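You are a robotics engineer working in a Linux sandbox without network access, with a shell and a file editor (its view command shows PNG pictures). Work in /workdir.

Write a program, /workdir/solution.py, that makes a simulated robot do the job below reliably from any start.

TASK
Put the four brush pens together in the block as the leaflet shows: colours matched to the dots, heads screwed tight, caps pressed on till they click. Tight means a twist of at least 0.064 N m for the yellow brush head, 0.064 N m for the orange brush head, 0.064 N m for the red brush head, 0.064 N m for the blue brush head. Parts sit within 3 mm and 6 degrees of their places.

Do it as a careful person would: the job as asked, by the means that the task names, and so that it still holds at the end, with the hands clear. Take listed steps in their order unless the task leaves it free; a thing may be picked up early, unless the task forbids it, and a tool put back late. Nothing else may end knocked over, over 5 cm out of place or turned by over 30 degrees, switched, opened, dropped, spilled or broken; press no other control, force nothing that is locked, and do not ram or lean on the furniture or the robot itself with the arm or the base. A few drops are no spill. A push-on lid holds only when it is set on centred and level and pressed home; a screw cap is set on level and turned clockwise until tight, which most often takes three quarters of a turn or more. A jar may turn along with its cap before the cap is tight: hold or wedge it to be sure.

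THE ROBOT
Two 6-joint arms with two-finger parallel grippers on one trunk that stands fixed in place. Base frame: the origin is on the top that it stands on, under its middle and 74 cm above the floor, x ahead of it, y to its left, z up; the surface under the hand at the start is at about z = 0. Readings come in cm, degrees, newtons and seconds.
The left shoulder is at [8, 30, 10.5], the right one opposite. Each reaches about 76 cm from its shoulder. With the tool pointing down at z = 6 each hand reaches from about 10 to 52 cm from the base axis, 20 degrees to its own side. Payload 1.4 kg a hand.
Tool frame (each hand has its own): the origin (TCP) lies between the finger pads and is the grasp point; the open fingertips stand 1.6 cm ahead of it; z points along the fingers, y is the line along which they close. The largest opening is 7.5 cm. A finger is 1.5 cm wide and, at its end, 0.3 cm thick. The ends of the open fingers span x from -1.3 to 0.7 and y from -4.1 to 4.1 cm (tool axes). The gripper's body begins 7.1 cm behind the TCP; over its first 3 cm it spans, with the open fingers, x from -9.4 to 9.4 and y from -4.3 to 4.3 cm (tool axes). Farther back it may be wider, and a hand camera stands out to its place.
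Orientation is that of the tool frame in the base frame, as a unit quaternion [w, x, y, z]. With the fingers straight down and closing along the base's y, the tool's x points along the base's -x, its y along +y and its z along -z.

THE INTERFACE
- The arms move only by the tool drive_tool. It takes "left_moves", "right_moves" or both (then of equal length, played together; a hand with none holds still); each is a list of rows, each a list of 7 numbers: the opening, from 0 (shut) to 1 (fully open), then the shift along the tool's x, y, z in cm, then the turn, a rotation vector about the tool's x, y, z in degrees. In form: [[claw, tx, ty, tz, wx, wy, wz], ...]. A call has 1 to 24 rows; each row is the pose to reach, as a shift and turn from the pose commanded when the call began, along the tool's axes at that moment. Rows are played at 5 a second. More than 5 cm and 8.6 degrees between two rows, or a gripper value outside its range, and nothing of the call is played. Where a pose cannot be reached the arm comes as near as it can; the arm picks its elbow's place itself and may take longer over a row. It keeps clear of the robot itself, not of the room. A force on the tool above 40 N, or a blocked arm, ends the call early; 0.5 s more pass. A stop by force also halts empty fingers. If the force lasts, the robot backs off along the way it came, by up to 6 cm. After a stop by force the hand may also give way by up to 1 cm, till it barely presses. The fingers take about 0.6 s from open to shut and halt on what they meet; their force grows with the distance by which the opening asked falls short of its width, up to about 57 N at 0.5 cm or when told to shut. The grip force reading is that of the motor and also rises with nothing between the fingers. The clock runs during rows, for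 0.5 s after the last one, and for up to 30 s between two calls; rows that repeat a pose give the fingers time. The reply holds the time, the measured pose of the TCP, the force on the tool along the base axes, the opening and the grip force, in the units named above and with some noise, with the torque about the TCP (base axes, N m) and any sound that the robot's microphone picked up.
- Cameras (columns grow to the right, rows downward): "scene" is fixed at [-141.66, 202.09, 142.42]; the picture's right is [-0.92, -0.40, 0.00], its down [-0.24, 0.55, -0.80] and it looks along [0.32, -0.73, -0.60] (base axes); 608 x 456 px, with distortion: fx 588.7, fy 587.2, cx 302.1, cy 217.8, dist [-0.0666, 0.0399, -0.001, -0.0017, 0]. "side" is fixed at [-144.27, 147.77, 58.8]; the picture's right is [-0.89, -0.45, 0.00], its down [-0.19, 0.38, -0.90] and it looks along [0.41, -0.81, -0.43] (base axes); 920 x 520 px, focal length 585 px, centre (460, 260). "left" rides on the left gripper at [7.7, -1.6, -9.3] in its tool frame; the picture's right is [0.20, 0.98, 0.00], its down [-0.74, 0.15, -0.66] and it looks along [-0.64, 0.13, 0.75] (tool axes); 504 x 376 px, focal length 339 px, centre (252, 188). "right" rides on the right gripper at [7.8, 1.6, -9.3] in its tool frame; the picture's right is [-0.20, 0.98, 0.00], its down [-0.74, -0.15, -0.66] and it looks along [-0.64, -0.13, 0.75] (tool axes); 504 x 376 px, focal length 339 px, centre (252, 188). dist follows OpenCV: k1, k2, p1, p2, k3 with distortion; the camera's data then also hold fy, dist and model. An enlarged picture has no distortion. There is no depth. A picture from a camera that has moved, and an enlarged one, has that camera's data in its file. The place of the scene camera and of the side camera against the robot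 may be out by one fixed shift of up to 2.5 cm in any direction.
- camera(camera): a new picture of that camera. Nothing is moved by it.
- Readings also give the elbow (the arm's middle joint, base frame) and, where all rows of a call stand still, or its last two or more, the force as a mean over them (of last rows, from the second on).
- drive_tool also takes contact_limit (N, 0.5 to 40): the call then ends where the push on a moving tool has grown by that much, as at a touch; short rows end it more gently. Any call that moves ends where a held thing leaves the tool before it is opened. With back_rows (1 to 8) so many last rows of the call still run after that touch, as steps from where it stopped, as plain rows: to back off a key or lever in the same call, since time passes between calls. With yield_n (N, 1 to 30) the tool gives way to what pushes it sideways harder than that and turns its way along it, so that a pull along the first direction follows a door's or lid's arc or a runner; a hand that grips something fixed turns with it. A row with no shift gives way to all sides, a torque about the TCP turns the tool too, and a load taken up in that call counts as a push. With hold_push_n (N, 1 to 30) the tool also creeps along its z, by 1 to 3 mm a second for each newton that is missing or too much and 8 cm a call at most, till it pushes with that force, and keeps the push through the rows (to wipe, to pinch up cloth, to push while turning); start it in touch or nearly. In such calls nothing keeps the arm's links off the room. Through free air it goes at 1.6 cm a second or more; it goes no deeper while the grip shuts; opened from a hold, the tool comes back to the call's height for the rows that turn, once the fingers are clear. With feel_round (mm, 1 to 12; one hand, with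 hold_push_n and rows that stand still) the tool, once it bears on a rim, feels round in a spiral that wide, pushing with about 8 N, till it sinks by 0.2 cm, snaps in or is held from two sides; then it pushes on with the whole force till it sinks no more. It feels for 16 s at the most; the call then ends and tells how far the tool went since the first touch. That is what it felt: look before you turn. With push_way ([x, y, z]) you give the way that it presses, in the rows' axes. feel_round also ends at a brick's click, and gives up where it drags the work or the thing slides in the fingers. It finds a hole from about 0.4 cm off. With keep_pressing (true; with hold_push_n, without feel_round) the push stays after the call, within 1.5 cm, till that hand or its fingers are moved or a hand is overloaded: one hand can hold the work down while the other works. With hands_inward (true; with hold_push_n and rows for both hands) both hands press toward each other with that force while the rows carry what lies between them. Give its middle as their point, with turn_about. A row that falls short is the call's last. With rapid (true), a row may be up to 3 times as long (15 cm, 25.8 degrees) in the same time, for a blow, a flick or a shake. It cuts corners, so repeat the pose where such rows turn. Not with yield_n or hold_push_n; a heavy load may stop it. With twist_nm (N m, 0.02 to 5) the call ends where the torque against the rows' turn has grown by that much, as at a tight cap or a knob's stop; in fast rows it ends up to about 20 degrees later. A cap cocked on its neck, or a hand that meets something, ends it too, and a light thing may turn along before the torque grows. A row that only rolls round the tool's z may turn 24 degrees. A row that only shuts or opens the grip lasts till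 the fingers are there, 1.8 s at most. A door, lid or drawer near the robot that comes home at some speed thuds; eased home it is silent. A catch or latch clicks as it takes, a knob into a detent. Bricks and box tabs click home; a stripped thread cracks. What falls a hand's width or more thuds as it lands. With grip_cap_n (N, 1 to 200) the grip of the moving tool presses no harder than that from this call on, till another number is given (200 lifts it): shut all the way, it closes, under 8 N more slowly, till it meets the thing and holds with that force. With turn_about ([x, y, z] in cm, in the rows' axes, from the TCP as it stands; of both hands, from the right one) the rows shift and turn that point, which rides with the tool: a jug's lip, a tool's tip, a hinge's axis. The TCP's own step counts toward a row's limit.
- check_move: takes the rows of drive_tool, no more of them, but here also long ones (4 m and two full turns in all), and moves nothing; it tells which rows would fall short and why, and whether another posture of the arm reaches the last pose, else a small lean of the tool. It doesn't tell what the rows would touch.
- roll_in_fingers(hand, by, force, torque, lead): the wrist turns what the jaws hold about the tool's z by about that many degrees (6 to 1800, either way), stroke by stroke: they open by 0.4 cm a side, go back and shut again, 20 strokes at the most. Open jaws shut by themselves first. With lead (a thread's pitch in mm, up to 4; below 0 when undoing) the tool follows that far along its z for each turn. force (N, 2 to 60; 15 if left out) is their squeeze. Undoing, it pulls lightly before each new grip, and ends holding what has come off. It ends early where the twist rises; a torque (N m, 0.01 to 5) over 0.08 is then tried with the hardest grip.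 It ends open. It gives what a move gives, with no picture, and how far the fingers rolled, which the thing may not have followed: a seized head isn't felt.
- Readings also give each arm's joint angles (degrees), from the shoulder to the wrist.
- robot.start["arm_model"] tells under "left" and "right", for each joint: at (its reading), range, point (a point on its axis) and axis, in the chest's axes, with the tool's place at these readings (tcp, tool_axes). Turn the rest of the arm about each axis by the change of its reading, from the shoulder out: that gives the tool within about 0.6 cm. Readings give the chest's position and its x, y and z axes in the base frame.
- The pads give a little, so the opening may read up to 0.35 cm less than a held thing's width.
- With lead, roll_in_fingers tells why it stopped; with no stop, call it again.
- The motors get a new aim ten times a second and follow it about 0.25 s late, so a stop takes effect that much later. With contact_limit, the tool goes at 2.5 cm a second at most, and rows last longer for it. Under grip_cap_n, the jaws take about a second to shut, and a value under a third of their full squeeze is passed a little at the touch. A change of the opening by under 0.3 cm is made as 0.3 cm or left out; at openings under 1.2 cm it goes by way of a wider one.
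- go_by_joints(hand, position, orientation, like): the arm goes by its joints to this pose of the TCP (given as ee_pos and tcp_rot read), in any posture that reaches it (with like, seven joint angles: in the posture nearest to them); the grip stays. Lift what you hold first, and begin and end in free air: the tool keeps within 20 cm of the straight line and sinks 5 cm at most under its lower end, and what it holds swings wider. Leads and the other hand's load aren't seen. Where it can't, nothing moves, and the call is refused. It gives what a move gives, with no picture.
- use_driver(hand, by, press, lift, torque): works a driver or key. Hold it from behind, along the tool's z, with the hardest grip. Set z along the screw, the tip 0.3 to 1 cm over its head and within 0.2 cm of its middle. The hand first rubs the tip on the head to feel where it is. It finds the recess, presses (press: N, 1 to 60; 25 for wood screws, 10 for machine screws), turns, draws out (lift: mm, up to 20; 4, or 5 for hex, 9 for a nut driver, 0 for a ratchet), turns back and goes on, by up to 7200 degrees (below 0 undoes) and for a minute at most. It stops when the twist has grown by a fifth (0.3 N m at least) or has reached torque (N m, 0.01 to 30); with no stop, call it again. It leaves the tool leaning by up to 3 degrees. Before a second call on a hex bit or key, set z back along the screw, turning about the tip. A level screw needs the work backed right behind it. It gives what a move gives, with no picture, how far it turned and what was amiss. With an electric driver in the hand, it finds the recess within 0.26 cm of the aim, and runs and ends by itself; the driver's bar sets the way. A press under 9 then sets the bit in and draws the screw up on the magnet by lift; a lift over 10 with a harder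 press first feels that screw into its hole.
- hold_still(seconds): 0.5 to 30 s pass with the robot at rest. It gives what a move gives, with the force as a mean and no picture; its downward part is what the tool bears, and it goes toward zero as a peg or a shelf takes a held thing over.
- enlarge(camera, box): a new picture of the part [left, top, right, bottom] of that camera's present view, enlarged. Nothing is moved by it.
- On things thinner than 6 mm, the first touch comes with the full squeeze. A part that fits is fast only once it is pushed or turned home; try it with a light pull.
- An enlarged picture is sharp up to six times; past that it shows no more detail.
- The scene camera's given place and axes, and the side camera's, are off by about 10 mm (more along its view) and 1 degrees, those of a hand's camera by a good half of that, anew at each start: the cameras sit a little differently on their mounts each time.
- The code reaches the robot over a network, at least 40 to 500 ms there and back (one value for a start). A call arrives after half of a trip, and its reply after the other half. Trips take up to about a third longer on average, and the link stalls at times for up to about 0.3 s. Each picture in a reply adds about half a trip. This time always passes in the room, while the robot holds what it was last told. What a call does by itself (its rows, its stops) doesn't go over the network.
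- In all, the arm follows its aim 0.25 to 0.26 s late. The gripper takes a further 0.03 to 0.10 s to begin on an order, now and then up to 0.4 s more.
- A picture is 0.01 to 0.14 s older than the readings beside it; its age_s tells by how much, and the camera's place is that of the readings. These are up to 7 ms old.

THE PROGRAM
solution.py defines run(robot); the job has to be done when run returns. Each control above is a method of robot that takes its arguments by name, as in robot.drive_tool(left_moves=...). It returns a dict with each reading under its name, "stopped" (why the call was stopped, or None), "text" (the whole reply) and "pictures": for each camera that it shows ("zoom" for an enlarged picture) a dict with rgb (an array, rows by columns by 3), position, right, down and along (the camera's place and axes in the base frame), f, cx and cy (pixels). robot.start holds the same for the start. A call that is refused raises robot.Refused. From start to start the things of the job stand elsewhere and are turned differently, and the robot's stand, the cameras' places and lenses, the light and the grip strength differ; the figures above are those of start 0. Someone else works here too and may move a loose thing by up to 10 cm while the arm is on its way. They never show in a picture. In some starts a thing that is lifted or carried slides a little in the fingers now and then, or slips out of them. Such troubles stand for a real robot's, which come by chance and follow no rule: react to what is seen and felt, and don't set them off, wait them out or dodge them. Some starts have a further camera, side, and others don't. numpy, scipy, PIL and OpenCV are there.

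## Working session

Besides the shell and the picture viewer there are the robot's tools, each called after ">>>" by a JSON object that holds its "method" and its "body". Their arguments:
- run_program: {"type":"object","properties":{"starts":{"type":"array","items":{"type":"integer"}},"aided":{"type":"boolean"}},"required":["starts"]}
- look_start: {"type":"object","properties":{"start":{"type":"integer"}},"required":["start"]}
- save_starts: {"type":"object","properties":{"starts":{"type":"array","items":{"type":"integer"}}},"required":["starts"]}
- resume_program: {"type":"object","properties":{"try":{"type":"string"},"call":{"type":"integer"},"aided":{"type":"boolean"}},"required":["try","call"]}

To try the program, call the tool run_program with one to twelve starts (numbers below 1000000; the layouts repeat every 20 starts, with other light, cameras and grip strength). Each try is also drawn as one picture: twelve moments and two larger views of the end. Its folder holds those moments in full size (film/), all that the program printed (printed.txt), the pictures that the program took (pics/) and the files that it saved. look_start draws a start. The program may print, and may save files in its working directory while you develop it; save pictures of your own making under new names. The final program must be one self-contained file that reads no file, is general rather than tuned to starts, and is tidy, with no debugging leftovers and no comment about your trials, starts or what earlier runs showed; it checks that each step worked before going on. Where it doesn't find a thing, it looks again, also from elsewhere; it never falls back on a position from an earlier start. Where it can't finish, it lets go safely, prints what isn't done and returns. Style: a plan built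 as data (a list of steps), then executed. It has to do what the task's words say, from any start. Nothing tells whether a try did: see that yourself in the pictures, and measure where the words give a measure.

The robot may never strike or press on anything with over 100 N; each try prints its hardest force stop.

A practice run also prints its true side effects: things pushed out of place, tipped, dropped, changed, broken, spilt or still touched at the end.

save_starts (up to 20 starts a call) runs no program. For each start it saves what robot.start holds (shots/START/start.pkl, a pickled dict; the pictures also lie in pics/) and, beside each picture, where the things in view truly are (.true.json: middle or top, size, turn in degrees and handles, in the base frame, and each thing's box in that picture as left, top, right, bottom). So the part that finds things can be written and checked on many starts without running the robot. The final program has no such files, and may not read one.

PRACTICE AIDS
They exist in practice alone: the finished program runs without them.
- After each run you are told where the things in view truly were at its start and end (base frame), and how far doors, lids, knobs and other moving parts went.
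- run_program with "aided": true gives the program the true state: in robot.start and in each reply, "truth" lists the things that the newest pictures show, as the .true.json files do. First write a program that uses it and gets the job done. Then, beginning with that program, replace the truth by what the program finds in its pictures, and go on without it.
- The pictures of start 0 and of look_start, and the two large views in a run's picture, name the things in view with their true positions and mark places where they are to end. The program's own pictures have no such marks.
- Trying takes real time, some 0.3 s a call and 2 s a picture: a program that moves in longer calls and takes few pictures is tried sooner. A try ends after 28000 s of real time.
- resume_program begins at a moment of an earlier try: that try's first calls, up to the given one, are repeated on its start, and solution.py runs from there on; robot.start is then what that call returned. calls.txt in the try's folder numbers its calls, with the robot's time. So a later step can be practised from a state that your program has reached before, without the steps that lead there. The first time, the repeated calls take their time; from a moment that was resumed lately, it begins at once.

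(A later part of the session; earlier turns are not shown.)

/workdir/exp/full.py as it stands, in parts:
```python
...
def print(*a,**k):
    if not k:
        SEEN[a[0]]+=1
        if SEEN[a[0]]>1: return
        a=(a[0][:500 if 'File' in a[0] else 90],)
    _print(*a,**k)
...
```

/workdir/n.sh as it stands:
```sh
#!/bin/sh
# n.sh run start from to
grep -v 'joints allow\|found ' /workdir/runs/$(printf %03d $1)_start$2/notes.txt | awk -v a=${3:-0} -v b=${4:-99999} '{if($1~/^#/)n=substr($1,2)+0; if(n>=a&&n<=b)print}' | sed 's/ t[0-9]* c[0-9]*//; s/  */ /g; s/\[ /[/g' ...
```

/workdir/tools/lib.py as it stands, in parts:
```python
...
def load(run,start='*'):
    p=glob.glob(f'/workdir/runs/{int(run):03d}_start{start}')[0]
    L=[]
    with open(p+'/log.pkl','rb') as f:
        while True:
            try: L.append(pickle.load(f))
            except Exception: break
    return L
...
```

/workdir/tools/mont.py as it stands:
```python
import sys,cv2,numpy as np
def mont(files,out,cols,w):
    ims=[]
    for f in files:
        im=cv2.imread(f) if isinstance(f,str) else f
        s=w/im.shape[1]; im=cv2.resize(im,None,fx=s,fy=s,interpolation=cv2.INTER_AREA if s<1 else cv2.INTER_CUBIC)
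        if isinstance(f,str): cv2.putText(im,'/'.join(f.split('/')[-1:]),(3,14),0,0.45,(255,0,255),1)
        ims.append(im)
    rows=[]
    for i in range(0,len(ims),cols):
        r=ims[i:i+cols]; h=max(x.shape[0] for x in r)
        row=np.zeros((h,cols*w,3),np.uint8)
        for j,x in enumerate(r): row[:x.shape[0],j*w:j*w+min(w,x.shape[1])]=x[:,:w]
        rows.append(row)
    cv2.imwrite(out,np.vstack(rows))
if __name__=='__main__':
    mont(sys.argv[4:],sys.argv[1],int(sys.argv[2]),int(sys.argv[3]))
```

```bash
cd /workdir; for s in 24 28 31 35 36; do echo == $s; ./n.sh 17 $s | grep -B8 -A3 -m1 'row 1 steps'; done
```

```text
== 24
#1083 gauge yellow head 0.52 85 0.25 [-0.01 0.01 0.01 -0.03 0.17 -0. ]
#1083 sureness 0.00
#1083 reached yellow head 0.03 0.35 T[0. 0. 0.3] y57 t0/0
#1085 released yellow head T[0. 0. 0.3] y57 t0/0
#1086 poor look left 0.58 7
#1087 pen yellow barrel 0.93 83 [0.05 0.06 -0.02 -0.03 0.06 -0.02]
#1089 placed yellow head err[-0.06 0.06 0.05] tilt0 0.75 405 [0. 0.37 0.11]
#1089 screw yellow head left 29 0.00
#1101 TROUBLE row 1 steps farther than a row can; nothing moved
#1101 TROUBLE row 1 steps farther than a row can; nothing moved
#1101 TROUBLE row 1 steps farther than a row can; nothing moved
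#1101 TROUBLE row 1 steps farther than a row can; nothing moved
== 28
#1094 gauge yellow head 0.74 115 0.38 [0.03 0.01 0.01 0.06 -0.47 0. ]
#1094 sureness 0.00
#1094 reached yellow head 0.01 0.37 T[0. 0.1 0.3] y-102 t1/1
#1096 released yellow head T[0. 0. 0.3] y-102 t0/0
#1097 poor look left 0.00 0
#1098 pen yellow barrel 0.98 113 [0.03 -0.03 -0.06 0.11 -0.09 -0.03]
#1100 placed yellow head err[-0.05 0.03 0.04] tilt0 0.66 317 [0.02 0.4 0.64]
#1100 screw yellow head right 28 15.00
#1104 TROUBLE row 1 steps farther than a row can; nothing moved
#1104 TROUBLE row 1 steps farther than a row can; nothing moved
#1104 TROUBLE row 1 steps farther than a row can; nothing moved
#1104 TROUBLE row 1 steps farther than a row can; nothing moved
== 31
#1179 pen yellow barrel 0.91 50 [0. -0.03 -0. 0.46 0.5 0.05]
#1179 gauge yellow head 0.86 167 0.45 [0.02 0.12 -0.01 -0.33 -0.69 0. ]
#1179 sureness 0.00
#1179 reached yellow head 0.03 0.37 T[0. 0. 0.3] y18 t1/1
#1181 released yellow head T[0. 0. 0.3] y18 t0/0
#1183 pen yellow barrel 0.97 66 [-0.01 -0.03 0. -0.07 0.11 0.04]
#1185 placed yellow head err[0.01 0. 0.04] tilt0 0.67 341 [0.05 0.34 0.3 ]
#1185 screw yellow head left 31 0.00
#1198 TROUBLE row 1 steps farther than a row can; nothing moved
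#1198 TROUBLE row 1 steps farther than a row can; nothing moved
#1198 screw yellow head left 31 0.00
#1198 TROUBLE row 1 steps farther than a row can; nothing moved
== 35
#727 pen red barrel 0.40 20 [-0.02 0.02 0. -0.31 0.17 -0. ]
#727 gauge red head 0.82 141 0.40 [-0.01 0. -0.01 0.02 -1.03 -0. ]
#727 sureness 0.00
#727 reached red head 0.15 0.37 T[0. 0.1 0.3] y-43 t1/1
#729 released red head T[0. 0. 0.3] y-43 t0/0
#731 pen red barrel 0.36 25 [-0.05 0.01 0. -0.04 -0.14 -0. ]
#733 placed red head err[-0.02 0.02 0.09] tilt0 0.80 383 [0.02 0.39 0.19]
#733 screw red head right 31 5.00
#740 TROUBLE row 1 steps farther than a row can; nothing moved
#740 TROUBLE row 1 steps farther than a row can; nothing moved
#740 TROUBLE row 1 steps farther than a row can; nothing moved
#740 TROUBLE row 1 steps farther than a row can; nothing moved
== 36
#802 gauge red head 0.61 99 0.28 [0.01 0.04 0.06 0.02 0.49 -0. ]
#802 sureness 0.00
#802 reached red head 0.03 0.41 T[0. 0. 0.3] y54 t0/0
#804 released red head T[0. 0. 0.3] y54 t0/0
#805 poor look left 0.00 0
#806 pen red barrel 0.80 88 [0.04 0.01 -0.04 -0. 0.01 -0.03]
#808 placed red head err[-0.04 -0.02 0.07] tilt0 0.68 338 [0.02 0.41 0.44]
#808 screw red head right 30 5.00
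#815 TROUBLE row 1 steps farther than a row can; nothing moved
#815 TROUBLE row 1 steps farther than a row can; nothing moved
#815 TROUBLE row 1 steps farther than a row can; nothing moved
#815 TROUBLE row 1 steps farther than a row can; nothing moved
```

```bash
cd /workdir && for s in 22 23 24 28 29 31 32 35 36 39; do echo == $s; ./n.sh 17 $s | grep 'TROUBLE\|lifted\|poor look\|block?\|roll\|END' | grep -v 'row 1'; done
```

```text
== 22
#326 poor look left 0.72 162
#340 poor look left 0.74 168
#343 poor look left 0.66 170
#351 poor look left 0.70 161
#364 TROUBLE the yellow barrel does not go in
#369 poor look left 0.70 192
#372 poor look left 0.71 194
#386 poor look left 0.72 178
#391 poor look left 0.73 202
#408 poor look right 0.16 4
#638 poor look left 0.75 213
#994 poor look left 0.00 0
#1011 poor look left 0.00 0
#1118 poor look left 0.00 0
#1131 poor look left 0.74 20
#1135 poor look left 0.23 3
#1328 poor look right 0.00 0
#1341 poor look right 0.00 0
#1349 poor look right 0.00 0
#1395 poor look right 0.00 0
#1409 poor look right 0.00 0
#1419 poor look right 0.00 0
#1465 poor look right 0.00 0
#1480 poor look right 0.00 0
#1489 poor look right 0.00 0
#1517 END 190
== 23
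#185 poor look left 0.74 204
#871 poor look left 0.72 247
#881 poor look right 0.68 230
#895 poor look left 0.75 147
#911 poor look left 0.74 137
#921 poor look right 0.74 267
#1007 poor look left 0.74 117
#1076 TROUBLE the yellow cap has not clicked home
#1124 poor look left 0.71 178
#1146 poor look right 0.00 0
#1158 poor look right 0.00 0
#1167 poor look right 0.00 0
#1187 poor look left 0.70 177
#1194 poor look right 0.69 150
#1198 poor look right 0.51 150
#1210 poor look right 0.00 0
#1222 poor look right 0.00 0
#1233 poor look right 0.00 0
#1253 poor look left 0.73 236
#1274 poor look right 0.00 0
#1286 poor look right 0.00 0
#1293 poor look right 0.00 0
#1319 END 190
== 24
#316 TROUBLE the fingers met something on their way to the yellow cartridge
#335 poor look left 0.00 0
#343 poor look left 0.00 0
#365 poor look left 0.00 0
#373 poor look left 0.00 0
#398 poor look left 0.62 50
#427 poor look right 0.52 11
#441 poor look left 0.73 205
#449 poor look left 0.73 206
#474 poor look left 0.72 204
#671 poor look left 0.00 0
#683 poor look left 0.59 44
#685 lifted blue head {'centre': [32.9, 0.2, 7.5], 'yaw': 177.0, 'tilt': 0, 'foot_top_z': [3.2, 11.8]} [-0.9 -0.6 -2.7] T[0. 0. 0.3] y42 t0/0
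#694 poor look left 0.00 0
#944 poor look left 0.00 0
#955 poor look left 0.00 0
#959 poor look left 0.00 0
#1069 poor look left 0.00 0
#1082 poor look left 0.57 28
#1086 poor look left 0.58 7
#1176 END 192
== 28
#150 poor look left 0.68 222
#171 poor look left 0.63 181
#186 poor look left 0.52 137
#216 poor look left 0.50 132
#224 poor look left 0.64 170
#239 poor look left 0.44 113
#355 poor look right 0.00 0
#567 roll blue head -0.26 1.23 [0.95 -0.32 0. ]
#575 rolled -0.05 [2.56 -0.92 -0.09] [-2.4 1.7 3.6]
#597 poor look left 0.73 238
#630 poor look left 0.73 245
#639 TROUBLE the blue head does not go in
#779 poor look left 0.59 209
#779 block? 0.10 0.34 0.27 40 [23.8 -12.18 0. 0. 0. -0.05]
#797 poor look left 0.72 257
#797 block? 0.50 0.44 0.51 96 [0.04 -0.01 0. 0. 0. -0. ]
#903 TROUBLE the orange head slipped out of the right hand
#1059 TROUBLE the yellow head slipped out of the left hand
#1062 poor look left 0.75 226
#1079 poor look left 0.00 0
#1093 poor look left 0.00 0
#1097 poor look left 0.00 0
#1104 END 192
== 29
#331 TROUBLE the yellow barrel is not on its pen
#387 poor look right 0.47 27
#400 poor look right 0.00 0
#407 poor look right 0.00 0
#411 poor look right 0.00 0
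#737 poor look left 0.00 0
#754 poor look left 0.00 0
#758 poor look left 0.00 0
#870 poor look left 0.00 0
#881 poor look left 0.00 0
#885 poor look left 0.00 0
#995 poor look left 0.40 10
#1009 poor look left 0.44 28
#1013 poor look left 0.50 12
#1107 roll yellow head -0.34 1.15 [1. 0.08 -0. ]
#1116 rolled -0.08 [2.56 0.14 -0.36] [-2.5 -0.1 3.9]
#1413 poor look right 0.00 0
#1426 poor look right 0.00 0
#1433 poor look right 0.00 0
#1477 poor look right 0.00 0
#1492 poor look right 0.00 0
#1501 poor look right 0.00 0
#1527 END 195
== 31
#161 TROUBLE the red barrel is not on its pen
#207 TROUBLE the red barrel slipped out of the left hand
#355 TROUBLE the orange barrel does not go in
#359 poor look left 0.67 12
#475 poor look left 0.00 0
#483 poor look left 0.00 0
#533 poor look left 0.00 0
#545 poor look left 0.00 0
#553 poor look left 0.00 0
#685 poor look right 0.44 52
#772 poor look left 0.00 0
#791 poor look left 0.00 0
#898 poor look left 0.19 6
#915 poor look left 0.14 4
#1029 poor look left 0.00 0
#1047 poor look left 0.38 6
#1293 END 190
== 32
#775 TROUBLE the orange head has turned in the fingers
#781 TROUBLE the orange head has turned in the fingers
#814 poor look right 0.00 0
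#827 poor look right 0.00 0
#831 poor look right 0.00 0
#1145 poor look right 0.00 0
#1160 poor look right 0.00 0
#1169 poor look right 0.00 0
#1238 poor look right 0.00 0
#1251 poor look right 0.00 0
#1259 poor look right 0.00 0
#1305 poor look right 0.00 0
#1318 poor look right 0.00 0
#1327 poor look right 0.00 0
#1349 poor look left 0.73 92
#1353 END 191
== 35
#244 poor look left 0.73 189
#274 poor look right 0.00 0
#282 poor look right 0.00 0
#585 poor look left 0.00 0
#598 poor look left 0.23 11
#602 poor look left 0.02 1
#696 poor look left 0.60 78
#747 poor look left 0.69 82
#796 END 193
== 36
#50 roll red cap -0.34 1.13 [-0.95 0.32 -0. ]
#58 rolled -0.07 [-1.63 0.54 -0.07] [2.5 0.8 10.3]
#280 poor look right 0.00 0
#416 TROUBLE the orange cartridge is not on its pen
#656 poor look left 0.00 0
#671 poor look left 0.00 0
#673 lifted blue head {'centre': [33.2, -5.3, 7.4], 'yaw': -95.0, 'tilt': 1, 'foot_top_z': [3.1, 11.7]} [0.6 -1.4 -1.1] T[0. 0. 0.3] y55 t1/1
#681 poor look left 0.00 0
#788 poor look left 0.00 0
#801 poor look left 0.00 0
#805 poor look left 0.00 0
#829 END 196
== 39
#72 TROUBLE the blue barrel slipped out of the left hand
#610 poor look left 0.41 83
#656 poor look left 0.11 3
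#671 poor look left 0.73 41
#673 lifted blue head {'centre': [34.3, -11.7, 7.2], 'yaw': -83.0, 'tilt': 1, 'foot_top_z': [2.9, 11.5]} [1.2 -0.7 -1.5] T[0.1 -0.1 0.3] y37 t1/1
#683 poor look left 0.08 2
#914 poor look left 0.53 8
#917 poor look left 0.61 11
#952 poor look left 0.59 17
#1050 poor look left 0.65 170
#1083 poor look left 0.73 11
#1201 poor look right 0.00 0
#1214 poor look right 0.00 0
#1224 poor look right 0.00 0
#1429 poor look right 0.00 0
#1442 poor look right 0.00 0
#1450 poor look right 0.00 0
#1479 END 195
```

```bash
cd /workdir && cat tools/lib.py | head -60; cat > /tmp/a.py <<'E'
import sys; sys.path.insert(0,'/workdir/tools')
from lib import *
for s,a,b in ((24,1090,1104),(28,1100,1105),(31,1186,1200),(35,733,742),(36,808,817)):
    L=load(17,s); print('==',s)
    for n in range(a,min(b,len(L))):
        name,k,r=L[n]
        for h in('left','right'):
            if h+'_moves' in k: print(n,h,len(k[h+'_moves']),np.round(k[h+'_moves'][-1],2),r[h+'_joint angles'],r['stopped'])
E
python /tmp/a.py
```

```text
import sys,pickle,glob,os,json
sys.path.insert(0,'/workdir/tools')
from mont import mont
exec(open('/workdir/src/a_kin.py').read())
exec(open('/workdir/exp/common.py').read())
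def load(run,start='*'):
    p=glob.glob(f'/workdir/runs/{int(run):03d}_start{start}')[0]
    L=[]
    with open(p+'/log.pkl','rb') as f:
        while True:
            try: L.append(pickle.load(f))
            except Exception: break
    return L
def rgb_of(p):
    if 'rgb' not in p: p['rgb']=cv2.imdecode(p['png'],1)
    return p['rgb']
for _f in sorted(glob.glob('/workdir/src/[b-z]_*.py')): exec(compile(open(_f).read(),_f,'exec'))
def draw(shot,fits=(),scale=1,lines=()):
    im=cv2.resize((np.clip(shot.rgb,0,1)[:,:,::-1]**.8*255).astype(np.uint8),None,fx=scale,fy=scale,interpolation=cv2.INTER_CUBIC)
    def dot(p,c): cv2.circle(im,tuple(int(round(((x+.5)*scale-.5)*8)) for x in p),6,c,-1,cv2.LINE_AA,3)
    for f in fits:
        i=0
        for s,l,_ in getattr(f,'views',[]):
            if s is shot:
                for p,v in zip(l.pixels,f.votes[i:]): dot(p,(0,255,0) if v>.15 else (255,0,255))
            i+=len(l)
    for l in lines:
        for p in l.pixels: dot(p,(255,255,0))
    return im
def shape_normal(f,model,G,keys,extra=False):
    """normal equations for shape params with the fit's pose marginalised"""
    P0=model(G); A=[]
    if not hasattr(shape_normal,'c') or shape_normal.c[0]!=(dict(G),keys):
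        D=[]
        for k in keys:
            P1=model({**G,k:G[k]+1e-5})
            D.append([(b.corners-a.corners)/1e-5 for a,b in zip(P0,P1)])
        shape_normal.c=((dict(G),keys),[np.array(x) for x in zip(*D)])
    D=shape_normal.c[1]; Jp=[];Js=[]
    for s,l,fl in f.views:
        ac=np.einsum('ni,nij->nj',l.normals,fl); X=np.c_[apply(inv(f.frame),l.points),np.ones(len(l))]
        d=np.zeros((len(l),len(keys),3))
        for i in set(l.piece):
            m=np.flatnonzero(l.piece==i); C=P0[i].corners; pc=np.linalg.norm(X[m,None,:3]-C,axis=2); cc=np.linalg.norm(C[:,None]-C,axis=2)
            a,b=np.divmod((pc[:,:,None]+pc[:,None]-cc).reshape(len(m),-1).argmin(1),len(C)); t=(pc[np.arange(len(m)),a]/(cc[a,b]+1e-9))[:,None]
            d[m]=(D[i][:,a]*(1-t)+D[i][:,b]*t).transpose(1,0,2)@f.frame[:3,:3].T
        J=np.einsum('nkb,nb->nk',d,ac[:,:3])
        if extra:
            u=(l.pixels-s.centre); rad=(u*l.normals).sum(1)
            J=np.c_[J,rad/100,rad*(u**2).sum(1)/s.f**2/100,np.ones(len(l))*(l.material==5),np.ones(len(l))*(l.material==9)]
        Js.append(J); Jp.append(ac@f.spread)
    Js=np.vstack(Js);Jp=np.vstack(Jp); w=f.votes/(f.votes+.25)
    App=Jp.T@(w[:,None]*Jp)+np.eye(Jp.shape[1]); Aps=Jp.T@(w[:,None]*Js); K=np.linalg.solve(App,Aps).T
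    return Js.T@(w[:,None]*Js)-K@Aps, Js.T@(w*f.miss)-K@(Jp.T@(w*f.miss)-f.error)
def gain_of(rgbs):
    m=np.median([x for x in map(mat_colour,rgbs) if x is not None],0); g=MAT_TINT/m; return g/g.mean()
NAMES={'barrel':'pen barrel','cartridge':'ink cartridge','head':'brush head','cap':'brush cap'}
def true_frame(t,kind):
    R=lying_axes((t['yaw']-90)*DEG)@about(1,(t['tilt']-90)*DEG) if t['tilt']>30 else about(2,t['yaw']*DEG)
    return pose(t['centre'],R)@pose([0,0,-LENGTH[kind]/2])
== 24
1090 right 18 [  1.    24.84 -12.87 -38.42  65.11 -13.31  43.2 ] [-23.7, -23.9, 0.0, 104.3, 74.6, 88.6, -3.4] None
1091 left 24 [   0.48  -10.53    0.57   -4.77  -42.75   11.26 -102.87] [17.5, -14.8, 0.0, 94.1, 75.3, 97.4, 98.2] None
1092 left 11 [  0.48   1.77   2.4    8.4  -27.11  -2.18 -12.14] [17.3, 5.8, 0.0, 90.3, 85.6, 91.4, 112.5] None
1094 left 3 [ 0.48  0.24 -0.61  0.98  0.77  0.33 -0.13] [17.0, 6.1, 0.0, 91.9, 83.5, 91.4, 112.6] None
1095 left 3 [ 0.48  0.    0.29  0.8  -0.02 -0.02  0.19] [17.3, 5.8, 0.0, 94.6, 81.6, 91.3, 112.6] None
1096 left 3 [ 0.48 -0.07  0.24  0.76  0.05  0.02  0.02] [17.3, 5.2, 0.0, 97.0, 79.8, 91.3, 112.6] None
1097 left 2 [0.48 0.   0.08 0.48 0.03 0.01 0.05] [17.3, 4.9, 0.0, 98.5, 78.6, 91.3, 112.6] None
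1098 left 2 [ 0.48 -0.01  0.05  0.45  0.09  0.04  0.01] [17.3, 4.7, 0.0, 99.6, 77.6, 91.3, 112.6] None
1099 left 14 [  0.48  -0.08   0.44  -0.37  -1.17   0.04 111.5 ] [24.0, 18.4, 0.0, 82.8, 80.8, 91.3, 9.0] None
1100 left 2 [ 0.48 -0.01  0.04 -0.02 -0.1  -0.04 10.  ] [25.3, 18.4, 0.0, 82.8, 80.8, 91.3, 0.4] None
1101 left 2 [ 0.48 -0.01  0.04 -0.02 -0.11 -0.3   9.99] [26.5, 18.3, 0.0, 82.9, 80.8, 91.3, -8.6] None
1102 right 10 [  1.    11.93   5.22   6.19 -20.14  39.73 -15.3 ] [-15.3, -7.4, 0.0, 122.1, 82.1, 76.5, -15.9] None
== 28
1101 left 21 [  0.5    0.68  15.05 -34.29 -53.58  40.53 -45.2 ] [-23.4, -23.9, 0.0, 104.1, 74.9, 88.6, -3.1] None
1102 right 24 [  0.48  -2.75  -4.     9.18  -3.    33.13 -65.71] [42.0, 39.5, 0.0, 49.6, 86.8, 73.8, -66.0] None
1104 right 13 [  0.48  -0.44   0.06   0.17  27.39  -0.66 100.97] [42.5, 36.4, 0.0, 55.3, 78.0, 96.6, 37.6] None
== 31
1186 right 23 [  1.   -23.24 -41.98 -26.92  36.47   7.85 -15.66] [-15.0, -25.8, 0.0, 105.0, 75.6, 89.0, -2.2] None
1187 left 24 [ 0.48 28.55 -5.51 -6.14 12.49  2.77 12.47] [-7.6, -6.0, 0.0, 77.7, 68.9, 35.2, 110.7] None
1188 left 24 [  0.48 -20.25   9.88   5.42 -14.24 -57.41  -4.22] [8.7, -5.0, 0.0, 96.9, 81.1, 88.7, 114.4] None
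1189 left 4 [ 0.48 -1.43  0.28  1.86 -2.24 -3.86 -0.96] [7.7, -3.8, 0.0, 99.5, 81.1, 91.1, 114.6] None
1191 left 3 [ 0.48  0.13 -0.15  0.92  0.01 -0.   -0.09] [7.9, -3.6, 0.0, 101.2, 79.4, 91.4, 114.8] None
1192 left 2 [ 0.48 -0.14  0.27  0.73  0.12  0.05  0.23] [7.6, -4.2, 0.0, 103.9, 77.7, 91.4, 114.7] None
1193 left 2 [ 0.48 -0.01  0.1   0.77  0.03  0.01  0.32] [7.6, -4.6, 0.0, 105.9, 75.9, 91.4, 114.7] None
1194 left 2 [ 0.48  0.01  0.06  0.52 -0.06 -0.03  0.23] [7.7, -4.7, 0.0, 107.3, 74.6, 91.4, 114.6] None
1195 left 2 [ 0.48 -0.    0.07  0.48  0.03  0.01  0.22] [7.6, -4.8, 0.0, 108.3, 73.6, 91.6, 114.5] None
1196 left 14 [  0.48   0.06   0.25   0.2   -0.61   0.84 120.65] [16.0, 9.7, 0.0, 93.2, 74.5, 91.5, 2.1] None
1197 left 2 [ 0.48 -0.03 -0.02 -0.02  0.04 -0.08 10.  ] [17.4, 9.7, 0.0, 93.2, 74.5, 91.6, -6.2] None
1198 left 2 [ 0.48 -0.07 -0.02 -0.04 -0.01 -0.32  9.99] [18.6, 9.7, 0.0, 93.4, 74.5, 91.6, -14.9] None
1199 right 11 [  1.     5.89  19.7    9.82 -34.26  27.23 -14.57] [15.0, 0.4, 0.0, 115.5, 58.8, 60.9, 5.9] None
== 35
734 left 24 [   0.5     4.94  -35.39    3.03   52.02  -14.37 -108.03] [16.1, -4.8, 0.0, 101.0, 74.9, 107.8, -34.2] None
735 left 13 [  0.5   10.17   1.64  -3.1    3.   -12.54 -70.22] [-23.4, -23.8, 0.0, 104.3, 74.5, 88.3, -3.2] None
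736 right 24 [   0.48   -2.52    5.86    2.31   42.16   34.56 -104.73] [34.3, 21.8, 0.0, 61.2, 82.8, 78.0, -69.3] None
737 right 20 [  0.48  -2.28   2.39   8.03 -13.08   8.53 -11.97] [43.1, 32.8, 0.0, 61.0, 85.6, 83.7, -74.9] None
739 right 15 [  0.48  -0.14  -0.38  -0.17  11.17  -1.47 120.69] [36.7, 36.5, 0.0, 55.5, 84.2, 91.8, 38.6] None
740 right 2 [ 0.48  0.1  -0.08 -0.02  1.12  0.22  9.95] [36.2, 36.0, 0.0, 56.3, 84.5, 92.4, 48.2] None
741 left 10 [  1.   -12.57  -4.95  16.67  17.09   9.41 -39.39] [-26.4, 16.0, 0.0, 93.9, 50.2, 68.6, 32.9] None
== 36
809 left 22 [  0.5   -0.16  24.74 -27.62 -41.08  43.96 -39.15] [-23.2, -23.9, 0.0, 104.7, 74.4, 88.5, -3.3] None
810 right 24 [   0.48   -5.71   10.27    9.81   18.26   10.9  -104.93] [49.6, 25.2, 0.0, 64.4, 61.7, 76.9, -59.2] None
811 right 18 [  0.48   6.84   6.6    0.87 -20.87  21.21  -3.28] [51.2, 34.1, 0.0, 58.8, 84.9, 86.6, -64.8] None
813 right 14 [  0.48   0.    -0.51   0.08  11.46  -1.07 115.78] [44.7, 37.4, 0.0, 54.2, 84.8, 94.5, 43.7] None
814 right 2 [ 0.48  0.01 -0.03  0.01  0.97  0.04  9.92] [44.1, 36.4, 0.0, 55.8, 84.7, 95.1, 53.0] None
815 right 2 [ 0.48  0.07 -0.13  0.    1.22  0.17  9.89] [43.7, 35.3, 0.0, 57.5, 84.8, 95.5, 62.7] None
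816 left 11 [  1.    -2.33 -23.55  11.14  22.1   26.95 -12.51] [6.0, 14.9, 0.0, 93.5, 62.3, 68.2, 34.3] None
```

```bash
cd /workdir && for s in 22 23 24 28 29 31 32 35 36 39; do echo == $s; ./n.sh 17 $s | grep 'stroke\|screw' | awk '/screw/{printf "\n%s %s %s %s: ",$3,$5,$6,$7} /stroke/{printf "%s:%s ",$3,$4}' | uniq | head -6; echo; ./n.sh 17 $s | grep -i 'heard' | cut -c1-100| awk '{$1="";print}' | sort | uniq -c; done
```

```text
== 22

blue right 31 0.00: 0.42:0.05 0.83:0.05 1.25:0.03 1.67:0.03 2.08:0.01 2.50:0.02 2.92:0.03 3.33:0.22 3.75:0.21 4.17:0.23 
red right 31 5.00: 0.42:0.05 0.83:0.04 1.25:0.03 1.67:0.02 2.08:0.03 2.50:0.02 2.92:0.03 3.33:0.19 3.75:0.22 4.17:0.20 
orange left 31 10.00: 0.42:0.02 0.83:0.04 1.25:0.03 1.67:0.02 2.08:0.02 2.50:0.02 2.92:0.02 3.33:0.22 3.75:0.22 4.17:0.20 
yellow left 31 10.00: 0.42:-0.00 0.83:0.01 1.25:0.01 1.67:0.00 2.08:0.02 2.50:0.00 2.92:0.01 3.33:0.21 3.75:0.21 4.17:0.22 

      4  TEXT drive_tool heard: snap
== 23

blue right 31 0.00: 0.42:0.04 0.83:0.04 1.25:0.04 1.67:0.05 2.08:0.03 2.50:0.06 2.92:0.03 3.33:0.22 3.75:0.25 4.17:0.25 
red right 31 0.00: 0.42:0.02 0.83:0.01 1.25:0.02 1.67:0.01 2.08:0.01 2.50:0.01 2.92:0.02 3.33:0.18 3.75:0.19 4.17:0.19 
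orange right 31 0.00: 0.42:0.04 0.83:0.02 1.25:0.03 1.67:0.03 2.08:0.02 2.50:0.02 2.92:0.04 3.33:0.19 3.75:0.21 4.17:0.18 
yellow right 31 5.00: 0.42:0.02 0.83:0.03 1.25:0.03 1.67:0.03 2.08:0.03 2.50:0.02 2.92:0.03 3.33:0.25 3.75:0.24 4.17:0.23 

      4  TEXT drive_tool heard: snap
== 24

blue left 31 10.00: 0.42:0.02 0.83:0.01 1.25:0.00 1.67:0.01 2.08:0.00 2.50:0.01 2.92:0.00 3.33:0.18 3.75:0.17 4.17:0.17 
red left 31 10.00: 0.42:0.00 0.83:0.01 1.25:0.00 1.67:0.00 2.08:-0.00 2.50:0.03 2.92:0.01 3.33:0.18 3.75:0.19 4.17:0.19 
orange left 31 10.00: 0.42:0.01 0.83:-0.00 1.25:0.00 1.67:0.02 2.08:0.02 2.50:0.01 2.92:0.00 3.33:0.19 3.75:0.21 4.17:0.17 
yellow left 29 0.00: 

== 28

blue right 31 0.00: 0.42:0.01 0.83:0.02 1.25:0.02 1.67:0.02 2.08:0.01 2.50:0.02 2.92:0.02 3.33:0.21 3.75:0.19 4.17:0.21 
red right 31 5.00: 0.42:-0.01 0.83:0.01 1.25:0.00 1.67:0.01 2.08:0.02 2.50:0.02 2.92:0.02 3.33:0.27 3.75:0.24 4.17:0.23 
orange right 31 5.00: 0.42:0.02 0.83:0.01 1.25:0.02 1.67:0.02 2.08:0.01 2.50:0.03 2.92:0.01 3.33:0.21 3.75:0.23 4.17:0.22 
yellow right 28 15.00: 

== 29

blue right 31 0.00: 0.42:-0.00 0.83:0.00 1.25:0.01 1.67:0.03 2.08:0.01 2.50:0.02 2.92:0.00 3.33:0.17 3.75:0.16 4.17:0.15 
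red right 31 5.00: 0.42:-0.00 0.83:-0.01 1.25:-0.02 1.67:-0.01 2.08:-0.01 2.50:-0.02 2.92:-0.00 3.33:0.17 3.75:0.18 4.17:0.16 
orange left 31 10.00: 0.42:0.01 0.83:-0.02 1.25:0.02 1.67:0.00 2.08:-0.00 2.50:0.02 2.92:-0.02 3.33:0.18 3.75:0.18 4.17:0.17 
yellow left 31 10.00: 0.42:0.01 0.83:-0.02 1.25:0.01 1.67:0.02 2.08:-0.01 2.50:-0.02 2.92:-0.01 3.33:0.14 3.75:0.14 4.17:0.16 

      4  TEXT drive_tool heard: snap
      1  TEXT drive_tool heard: thud
== 31

blue left 31 0.00: 0.42:0.02 0.83:0.01 1.25:0.03 1.67:0.03 2.08:0.03 2.50:0.02 2.92:0.02 3.33:0.18 3.75:0.17 4.17:0.16 
red left 31 10.00: 0.42:0.00 0.83:0.00 1.25:0.02 1.67:-0.01 2.08:0.01 2.50:0.01 2.92:-0.02 3.33:0.17 3.75:0.21 4.17:0.16 
orange left 31 10.00: 0.42:0.01 0.83:-0.00 1.25:0.01 1.67:0.02 2.08:0.02 2.50:0.00 2.92:0.01 3.33:0.19 3.75:0.18 4.17:0.19 
yellow left 31 0.00: 

      1  TEXT drive_tool heard: thud
== 32

blue right 31 0.00: 0.42:0.02 0.83:0.02 1.25:0.02 1.67:0.00 2.08:0.02 2.50:0.02 2.92:0.01 3.33:0.19 3.75:0.17 4.17:0.19 
red right 31 0.00: 0.42:0.02 0.83:0.04 1.25:0.01 1.67:0.01 2.08:0.01 2.50:0.02 2.92:0.02 3.33:0.18 3.75:0.18 4.17:0.18 
orange right 31 5.00: 0.42:0.04 0.83:0.02 1.25:0.02 1.67:0.03 2.08:0.03 2.50:0.02 2.92:0.02 3.33:0.23 3.75:0.22 4.17:0.21 
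yellow left 31 10.00: 0.42:0.01 0.83:-0.00 1.25:-0.01 1.67:0.01 2.08:0.00 2.50:0.00 2.92:0.00 3.33:0.18 3.75:0.19 4.17:0.18 

      4  TEXT drive_tool heard: snap
== 35

blue right 31 0.00: 0.42:0.01 0.83:0.03 1.25:0.02 1.67:0.02 2.08:0.03 2.50:0.04 2.92:0.03 3.33:0.19 3.75:0.17 4.17:0.19 
red right 31 5.00: 

== 36

blue right 31 0.00: 0.42:0.02 0.83:0.00 1.25:0.02 1.67:-0.00 2.08:0.02 2.50:-0.00 2.92:0.01 3.33:0.20 3.75:0.19 4.17:0.19 
red right 30 5.00: 

== 39

blue right 31 0.00: 0.42:-0.03 0.83:0.01 1.25:-0.01 1.67:0.00 2.08:0.01 2.50:0.01 2.92:0.03 3.33:0.15 3.75:0.16 4.17:0.16 
red right 31 5.00: 0.42:-0.03 0.83:-0.03 1.25:-0.03 1.67:-0.02 2.08:-0.01 2.50:-0.01 2.92:-0.01 3.33:0.16 3.75:0.14 4.17:0.15 
orange left 31 10.00: 0.42:0.02 0.83:0.02 1.25:0.00 1.67:0.04 2.08:0.03 2.50:0.05 2.92:0.05 3.33:0.16 3.75:0.17 4.17:0.18 
yellow left 31 10.00: 0.42:-0.03 0.83:-0.02 1.25:-0.02 1.67:-0.03 2.08:-0.03 2.50:-0.00 2.92:-0.03 3.33:0.17 3.75:0.12 4.17:0.15 

      4  TEXT drive_tool heard: snap
```

```bash
cd /workdir && ./n.sh 17 23 1015 1110 | cut -c1-150
```

```text
#1015 inspect try yellow cap 0.91 132
#1015 ends yellow cap 1 0.64 162 None
#1015 ends yellow cap 1 0.53 151 0.14
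#1015 ends yellow cap -1 0.73 188 None
#1015 ends yellow cap -1 0.70 196 None
#1015 sureness -4.25
#1015 inspect yellow cap err[0.02 0.01 0.04] tilt90 dir1.00 0.91 132
#1015 plan yellow cap 0.99 [('right', 0.72)]
#1022 grip yellow cap 1.92 [-0.9 0.6 2. ] [0.11 0.02 -0.14] 60.00
#1030 pen yellow barrel 0.80 157 [0.14 -0.01 0.02 0.08 0.45 -0.09]
#1030 gauge yellow cap 0.52 45 0.24 [-0.01 0.06 0.05 -0.12 -0.13 -0. ]
#1030 sureness 4.25
#1030 line up yellow cap err[-0.03 -0.04 0.02] tilt1 [0.64 -0.03 0.19 0.36 0.14 -0.07] 0.00
#1032 lower 3.64 [0.21 -0.18 -0.28] [-0.8 -0.6 0.5] 1.20
#1033 lower 3.27 [0.09 0.01 -0.03] [0.2 0.2 1.2] 0.50
#1034 lower 2.90 [0.05 -0.07 -0.09] [0. -1. 1.1] 1.20
#1035 lower 2.53 [0.02 -0.02 0.07] [-0.6 0.4 0.6] 1.10
#1036 lower 2.16 [0.01 0.02 0.1 ] [1.2 -0.4 -0.2] 0.60
#1037 lower 1.79 [0.03 -0.04 -0.09] [-0.2 -0.4 -0.3] -0.20
#1038 lower 1.42 [-0.04 0.04 0.06] [0.7 -0.1 1.1] -0.30
#1039 feel yellow cap 0.00 [-0.1 -0.02 0.92] [0.47 -0.1 0.74] T[-0.2 0. 0.95] y74 t2/0
#1042 pen yellow barrel 0.84 102 [0.09 0.01 0.02 0.22 -0.07 -0.06]
#1042 gauge yellow cap 0.47 38 0.29 [0.17 0.07 -0.01 -0.05 1.11 0. ]
#1042 sureness 4.25
#1042 reached yellow cap 0.12 0.68 T[-0.2 0. 0.65] y74 t2/1
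#1044 push [-0.13 -0.04 0.31] 0.33 -0.03 [0.6 -0.4 0. ] 1.92
#1045 push [-0.09 -0.06 0.09] 0.22 -0.06 [0.1 0.2 1.6] 1.92
#1048 released yellow cap T[0. 0. 0.15] y74 t0/0
#1050 pen yellow barrel 0.81 101 [0.09 0.03 0.01 0.07 0.38 -0.05]
#1052 placed yellow cap err[-0.32 0.03 -0.03] tilt0 0.68 221 [0.01 0.11 0.61]
#1052 press yellow cap right 20 4.10 0.51
#1057 lower 0.82 [0.04 -0.21 -0.34] [1.6 2.3 0.6] 1.10
#1058 lower 0.50 [0.08 -0.02 -0.15] [1.6 1.9 0.9] 0.60
#1059 lower 0.17 [0.04 0.04 0.06] [0.2 -0.4 1.2] 0.90
#1060 lower -0.15 [0.15 0.23 0.32] [0.3 1. 5.1] 0.90
#1061 lower -0.48 [0.25 0.35 0.58] [1.4 1.2 8.7] 0.90
#1062 push [0.11 0.07 0.12] -0.01 12.00 [-0.6 -2.1 3.2] 0.00
#1063 push [-0.05 -0.03 0.03] 0.08 12.30 [0.4 1.4 9.8] 0.00
#1064 push [-0.12 -0.08 -0.06] 0.09 13.56 [0.1 0.9 12. ] 0.00
#1065 push [-0.09 -0.11 -0.09] 0.04 17.46 [1. 0.3 13.6] 0.00
#1066 push [-0.14 -0.03 -0.11] 0.01 20.45 [0. 0.2 14.9] 0.00
#1067 TEXT drive_tool heard: snap
#1067 push [-0.19 -0.05 -0.17] 0.06 22.58 [-1.2 -1.6 13.1] 0.00
#1074 pen yellow barrel 0.89 143 [0.1 -0.09 -0.04 -0.14 0.06 -0.11]
#1076 placed yellow cap err[-0.35 -0.07 0.22] tilt0 0.74 236 [0.02 0.3 0.51]
#1076 TROUBLE the yellow cap has not clicked home
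#1076 press yellow cap right 20 4.10 0.51
#1080 lower 0.85 [0.18 -0.2 -0.31] [2.6 3. 1.1] 1.90
#1081 lower 0.52 [0.07 -0.12 -0.17] [1.2 1.6 1.5] 1.10
#1082 lower 0.19 [0.02 -0.02 0.01] [1.2 2.1 1.6] 1.50
#1083 lower -0.14 [0.07 0.03 0.25] [1.5 1. 4.1] 1.50
#1084 lower -0.47 [0.18 0.16 0.51] [0.6 -0.2 9.2] 1.50
#1085 push [0.03 0.18 -0.02] 0.06 11.81 [-0.9 -2.4 5.8] 0.09
#1086 push [-0.07 0.05 -0.04] 0.02 15.05 [-0.7 -1.2 7.7] 0.09
#1087 push [-0.16 -0. -0.09] 0.04 17.54 [-1.7 -2. 9.3] 0.09
#1088 push [-0.12 -0.08 -0.15] 0.06 19.72 [0.7 -0.6 16.1] 0.09
#1089 push [-0.2 -0.08 -0.16] 0.01 23.08 [0.4 -0.7 17.5] 0.09
#1090 push [-0.24 -0.12 -0.19] 0.03 25.74 [0.1 0.2 20.2] 0.09
#1091 push [-0.26 -0.14 -0.33] 0.14 25.03 [-0.5 -1. 21.4] 0.09
#1092 push [-0.2 -0.12 -0.49] 0.16 27.16 [-0.2 -0.7 24.3] 0.09
#1093 push [-0.24 -0.13 -0.68] 0.19 28.99 [0.5 -1.8 23.4] 0.09
#1094 push [-0.22 -0.16 -0.78] 0.10 29.31 [-0.5 -2.9 22.2] 0.09
#1097 press yellow cap right 20 4.10 0.51
#1101 lower 0.49 [0.24 -0.16 -0.31] [1.2 2.6 2.7] 1.00
#1102 lower 0.11 [0.11 0.01 0.05] [2. 1.5 2.4] 2.70
#1103 lower -0.27 [0.19 0.02 0.34] [1.4 0.5 7.6] 2.40
#1104 push [0.04 -0.03 -0.01] 0.08 9.59 [-0.9 -1.7 7. ] 0.09
#1105 push [0.04 -0.01 -0.03] 0.02 13.52 [-1.9 -2.1 8.2] 0.09
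#1106 push [-0.02 -0.08 -0.08] 0.04 15.98 [-0.5 -2.3 9.9] 0.09
#1107 push [-0.06 -0.2 -0.13] 0.05 18.33 [0.2 0.5 15.9] 0.09
#1108 push [-0.13 -0.1 -0.19] 0.06 20.49 [-0.4 -2.3 17.6] 0.09
#1109 push [-0.13 -0.12 -0.22] 0.03 23.53 [-0.3 -1.2 19.7] 0.09
#1110 push [-0.2 -0.2 -0.37] 0.15 22.64 [0.4 -1.1 21.8] 0.09
```

```bash
cd /workdir && cat > tools/blockmoves.py <<'E'
import sys; sys.path.insert(0,'/workdir/tools')
from lib import *
for a in sys.argv[1:]:
    run,s=a.split(':'); L=load(run,s); print('==',a); last={}
    for n,(name,k,r) in enumerate(L):
        for t in r.get('truth') or []:
            if t['name'] in('pen block',) or ('barrel' in t['name'] and abs(t['centre'][2]-6.4)<.05 and t['tilt']<1 and t['name'][0] in 'yb'):
                v=np.array([*t['centre'][:2]])
                if t['name'] in last and np.abs(v-last[t['name']][1]).max()>.15: print(last[t['name']][0],n,t['name'],last[t['name']][1],v,t['yaw']); last[t['name']]=(n,v)
                last[t['name']]=(n,last.get(t['name'],(0,v))[1])
E
python tools/blockmoves.py 17:22 17:23 17:24 17:28 17:29 17:31 17:32 17:35 17:36 17:39
```

```text
== 17:22
== 17:23
854 855 yellow pen barrel [33. -1.] [33.5 -1. ] -93.0
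854 855 pen block [32.2 -9.4] [32.5 -9.4] -93.0
== 17:24
== 17:28
== 17:29
== 17:31
== 17:32
== 17:35
== 17:36
== 17:39
```

```bash
cd /workdir && ./n.sh 17 23 835 872 | cut -c1-150; cat > /tmp/a.py <<'E'
import sys; sys.path.insert(0,'/workdir/tools')
from lib import *
for s,a,b in ((23,846,866),):
    L=load(17,s); print('==',s)
    for n in range(a,min(b,len(L))):
        name,k,r=L[n]
        for h in('left','right'):
            if h+'_moves' in k: print(n,r['t'],h,len(k[h+'_moves']),np.round(k[h+'_moves'][-1],2),r[h+'_joint angles'],r[h+'_ee_pos'],r[h+'_grip_width'],r[h+'_wrist_force'],r['stopped'])
E
python /tmp/a.py
```

```text
#836 twist [0.05 0.02 0.03 0.01 0.01 0.06 0.02 0.11] [0.05 0.02 -0.12] [1. 0.7 -0.3] 2.01
#837 stroke 2.50 0.02 0
#843 twist [0.03 0.06 0.04 0.06 0.01 0.08 0.04 0.09] [0.07 -0.01 -0.1 ] [0.4 0.9 -0.1] 2.05
#844 stroke 2.92 0.04 0
#850 twist [0.15 0.14 0.32 0.4 0.19 0.17 0.11 0.18] [0.13 -0.03 -0.22] [1.8 1.3 0.3] 2.05
#851 stroke 3.33 0.19 1
#857 twist [0.25 0.17 0.22 0.3 0.21 0.28 0.15 0.2 ] [-0.16 0.36 -0.06] [0. 4. 1.7] 2.05
#858 stroke 3.75 0.21 2
#864 twist [0.17 0.17 0.26 0.3 0.22 0.23 0.08 0.11] [-0.13 0.32 -0.12] [-1.3 2.3 0. ] 2.01
#865 stroke 4.17 0.18 3
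#871 poor look left 0.72 247
#871 pen orange barrel 0.98 62 [0.27 0.01 -0. -0.1 0.36 0.04]
== 23
846 1333.9 right 3 [0. 0. 0. 0. 0. 0. 0.] [46.8, 23.5, 0.0, 77.1, 80.3, 89.8, -68.7] [33.43, -6.71, 12.1] 2.08 [0.0, 0.0, 0.3] None
847 1338.0 right 15 [  0.     0.08   0.37   0.07  -1.16  -0.29 121.52] [35.3, 27.0, 0.0, 72.1, 81.6, 88.9, 39.6] [33.09, -6.96, 12.13] 2.01 [-0.5, -0.2, -0.3] None
848 1339.0 right 2 [ 0.    0.03  0.01  0.   -0.02  0.02 10.  ] [34.7, 25.6, 0.0, 74.1, 80.7, 89.0, 47.5] [33.11, -6.94, 12.13] 2.05 [2.3, 1.3, 0.6] None
849 1340.6 right 2 [ 0.    0.03  0.01  0.01 -0.01  0.02 10.  ] [34.0, 24.2, 0.0, 76.3, 80.3, 89.0, 58.1] [33.04, -6.9, 12.1] 2.08 [1.6, 2.3, 0.9] None
850 1341.6 right 2 [ 0.    0.03  0.01  0.01 -0.01  0.01 10.  ] [33.4, 22.7, 0.0, 78.5, 79.8, 88.8, 67.5] [33.0, -6.88, 12.06] 2.05 [1.8, 1.3, 0.3] None
851 1343.0 right 3 [0.48 0.   0.   0.   0.   0.   0.  ] [33.5, 22.6, 0.0, 78.6, 79.8, 88.8, 68.5] [32.99, -6.82, 12.06] 3.56 [1.6, 0.7, 0.2] None
852 1346.4 right 14 [   0.48   -0.21    0.36   -0.05    1.43   -0.01 -151.52] [46.9, 23.6, 0.0, 77.2, 80.2, 89.8, -68.3] [33.34, -6.68, 11.99] 3.56 [1.8, 1.9, 1.0] None
853 1348.4 right 3 [0. 0. 0. 0. 0. 0. 0.] [46.8, 23.5, 0.0, 77.2, 80.1, 89.8, -68.7] [33.42, -6.67, 12.01] 2.08 [0.7, 2.7, 1.7] None
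854 1352.5 right 15 [  0.     0.08   0.37   0.07  -1.16  -0.29 121.52] [35.5, 27.1, 0.0, 72.1, 82.9, 87.8, 39.5] [32.43, -6.94, 12.23] 2.01 [-0.2, 3.3, 1.1] None
855 1353.5 right 2 [ 0.    0.03  0.01  0.   -0.02  0.02 10.  ] [34.8, 26.0, 0.0, 73.7, 82.0, 87.8, 48.2] [32.58, -6.76, 12.24] 2.01 [-3.6, -0.9, -4.9] None
856 1354.5 right 2 [ 0.    0.03  0.01  0.01 -0.01  0.02 10.  ] [34.1, 24.4, 0.0, 76.0, 80.9, 87.7, 57.5] [32.72, -6.69, 12.2] 2.05 [0.4, 2.3, 2.9] None
857 1355.5 right 2 [ 0.    0.03  0.01  0.01 -0.01  0.01 10.  ] [33.7, 22.7, 0.0, 78.4, 79.9, 87.7, 67.6] [32.74, -6.49, 12.18] 2.05 [0.0, 4.0, 1.7] None
858 1356.9 right 3 [0.48 0.   0.   0.   0.   0.   0.  ] [33.5, 22.3, 0.0, 79.0, 79.5, 88.7, 68.7] [32.94, -6.79, 12.09] 3.63 [0.9, 2.1, 1.3] None
859 1360.3 right 14 [   0.48   -0.21    0.36   -0.05    1.43   -0.01 -151.52] [46.8, 23.7, 0.0, 77.0, 80.5, 89.7, -68.5] [33.37, -6.72, 11.98] 3.63 [2.0, 1.9, 0.3] None
860 1362.3 right 3 [0. 0. 0. 0. 0. 0. 0.] [46.8, 23.4, 0.0, 77.4, 79.9, 89.7, -68.8] [33.4, -6.63, 12.02] 2.08 [2.6, 1.7, 1.1] None
861 1365.9 right 15 [  0.     0.08   0.37   0.07  -1.16  -0.29 121.52] [35.5, 27.4, 0.0, 71.8, 82.6, 88.1, 39.5] [32.68, -6.87, 12.13] 2.01 [-0.3, 2.0, 2.2] None
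862 1366.9 right 2 [ 0.    0.03  0.01  0.   -0.02  0.02 10.  ] [34.7, 25.9, 0.0, 74.1, 81.7, 87.6, 48.0] [32.6, -6.79, 12.12] 2.01 [0.5, 1.8, 1.0] None
863 1367.9 right 2 [ 0.    0.03  0.01  0.01 -0.01  0.02 10.  ] [34.0, 24.3, 0.0, 76.4, 80.5, 87.6, 57.7] [32.73, -6.68, 12.11] 2.08 [0.0, 3.0, 0.7] None
864 1369.0 right 2 [ 0.    0.03  0.01  0.01 -0.01  0.01 10.  ] [33.6, 22.3, 0.0, 79.2, 79.2, 87.8, 68.1] [32.76, -6.52, 12.09] 2.01 [-1.3, 2.3, 0.0] None
865 1370.5 right 3 [0.48 0.   0.   0.   0.   0.   0.  ] [33.4, 22.4, 0.0, 78.9, 79.3, 88.8, 68.6] [33.08, -6.76, 12.08] 3.63 [-2.4, -0.7, -1.1] None
```

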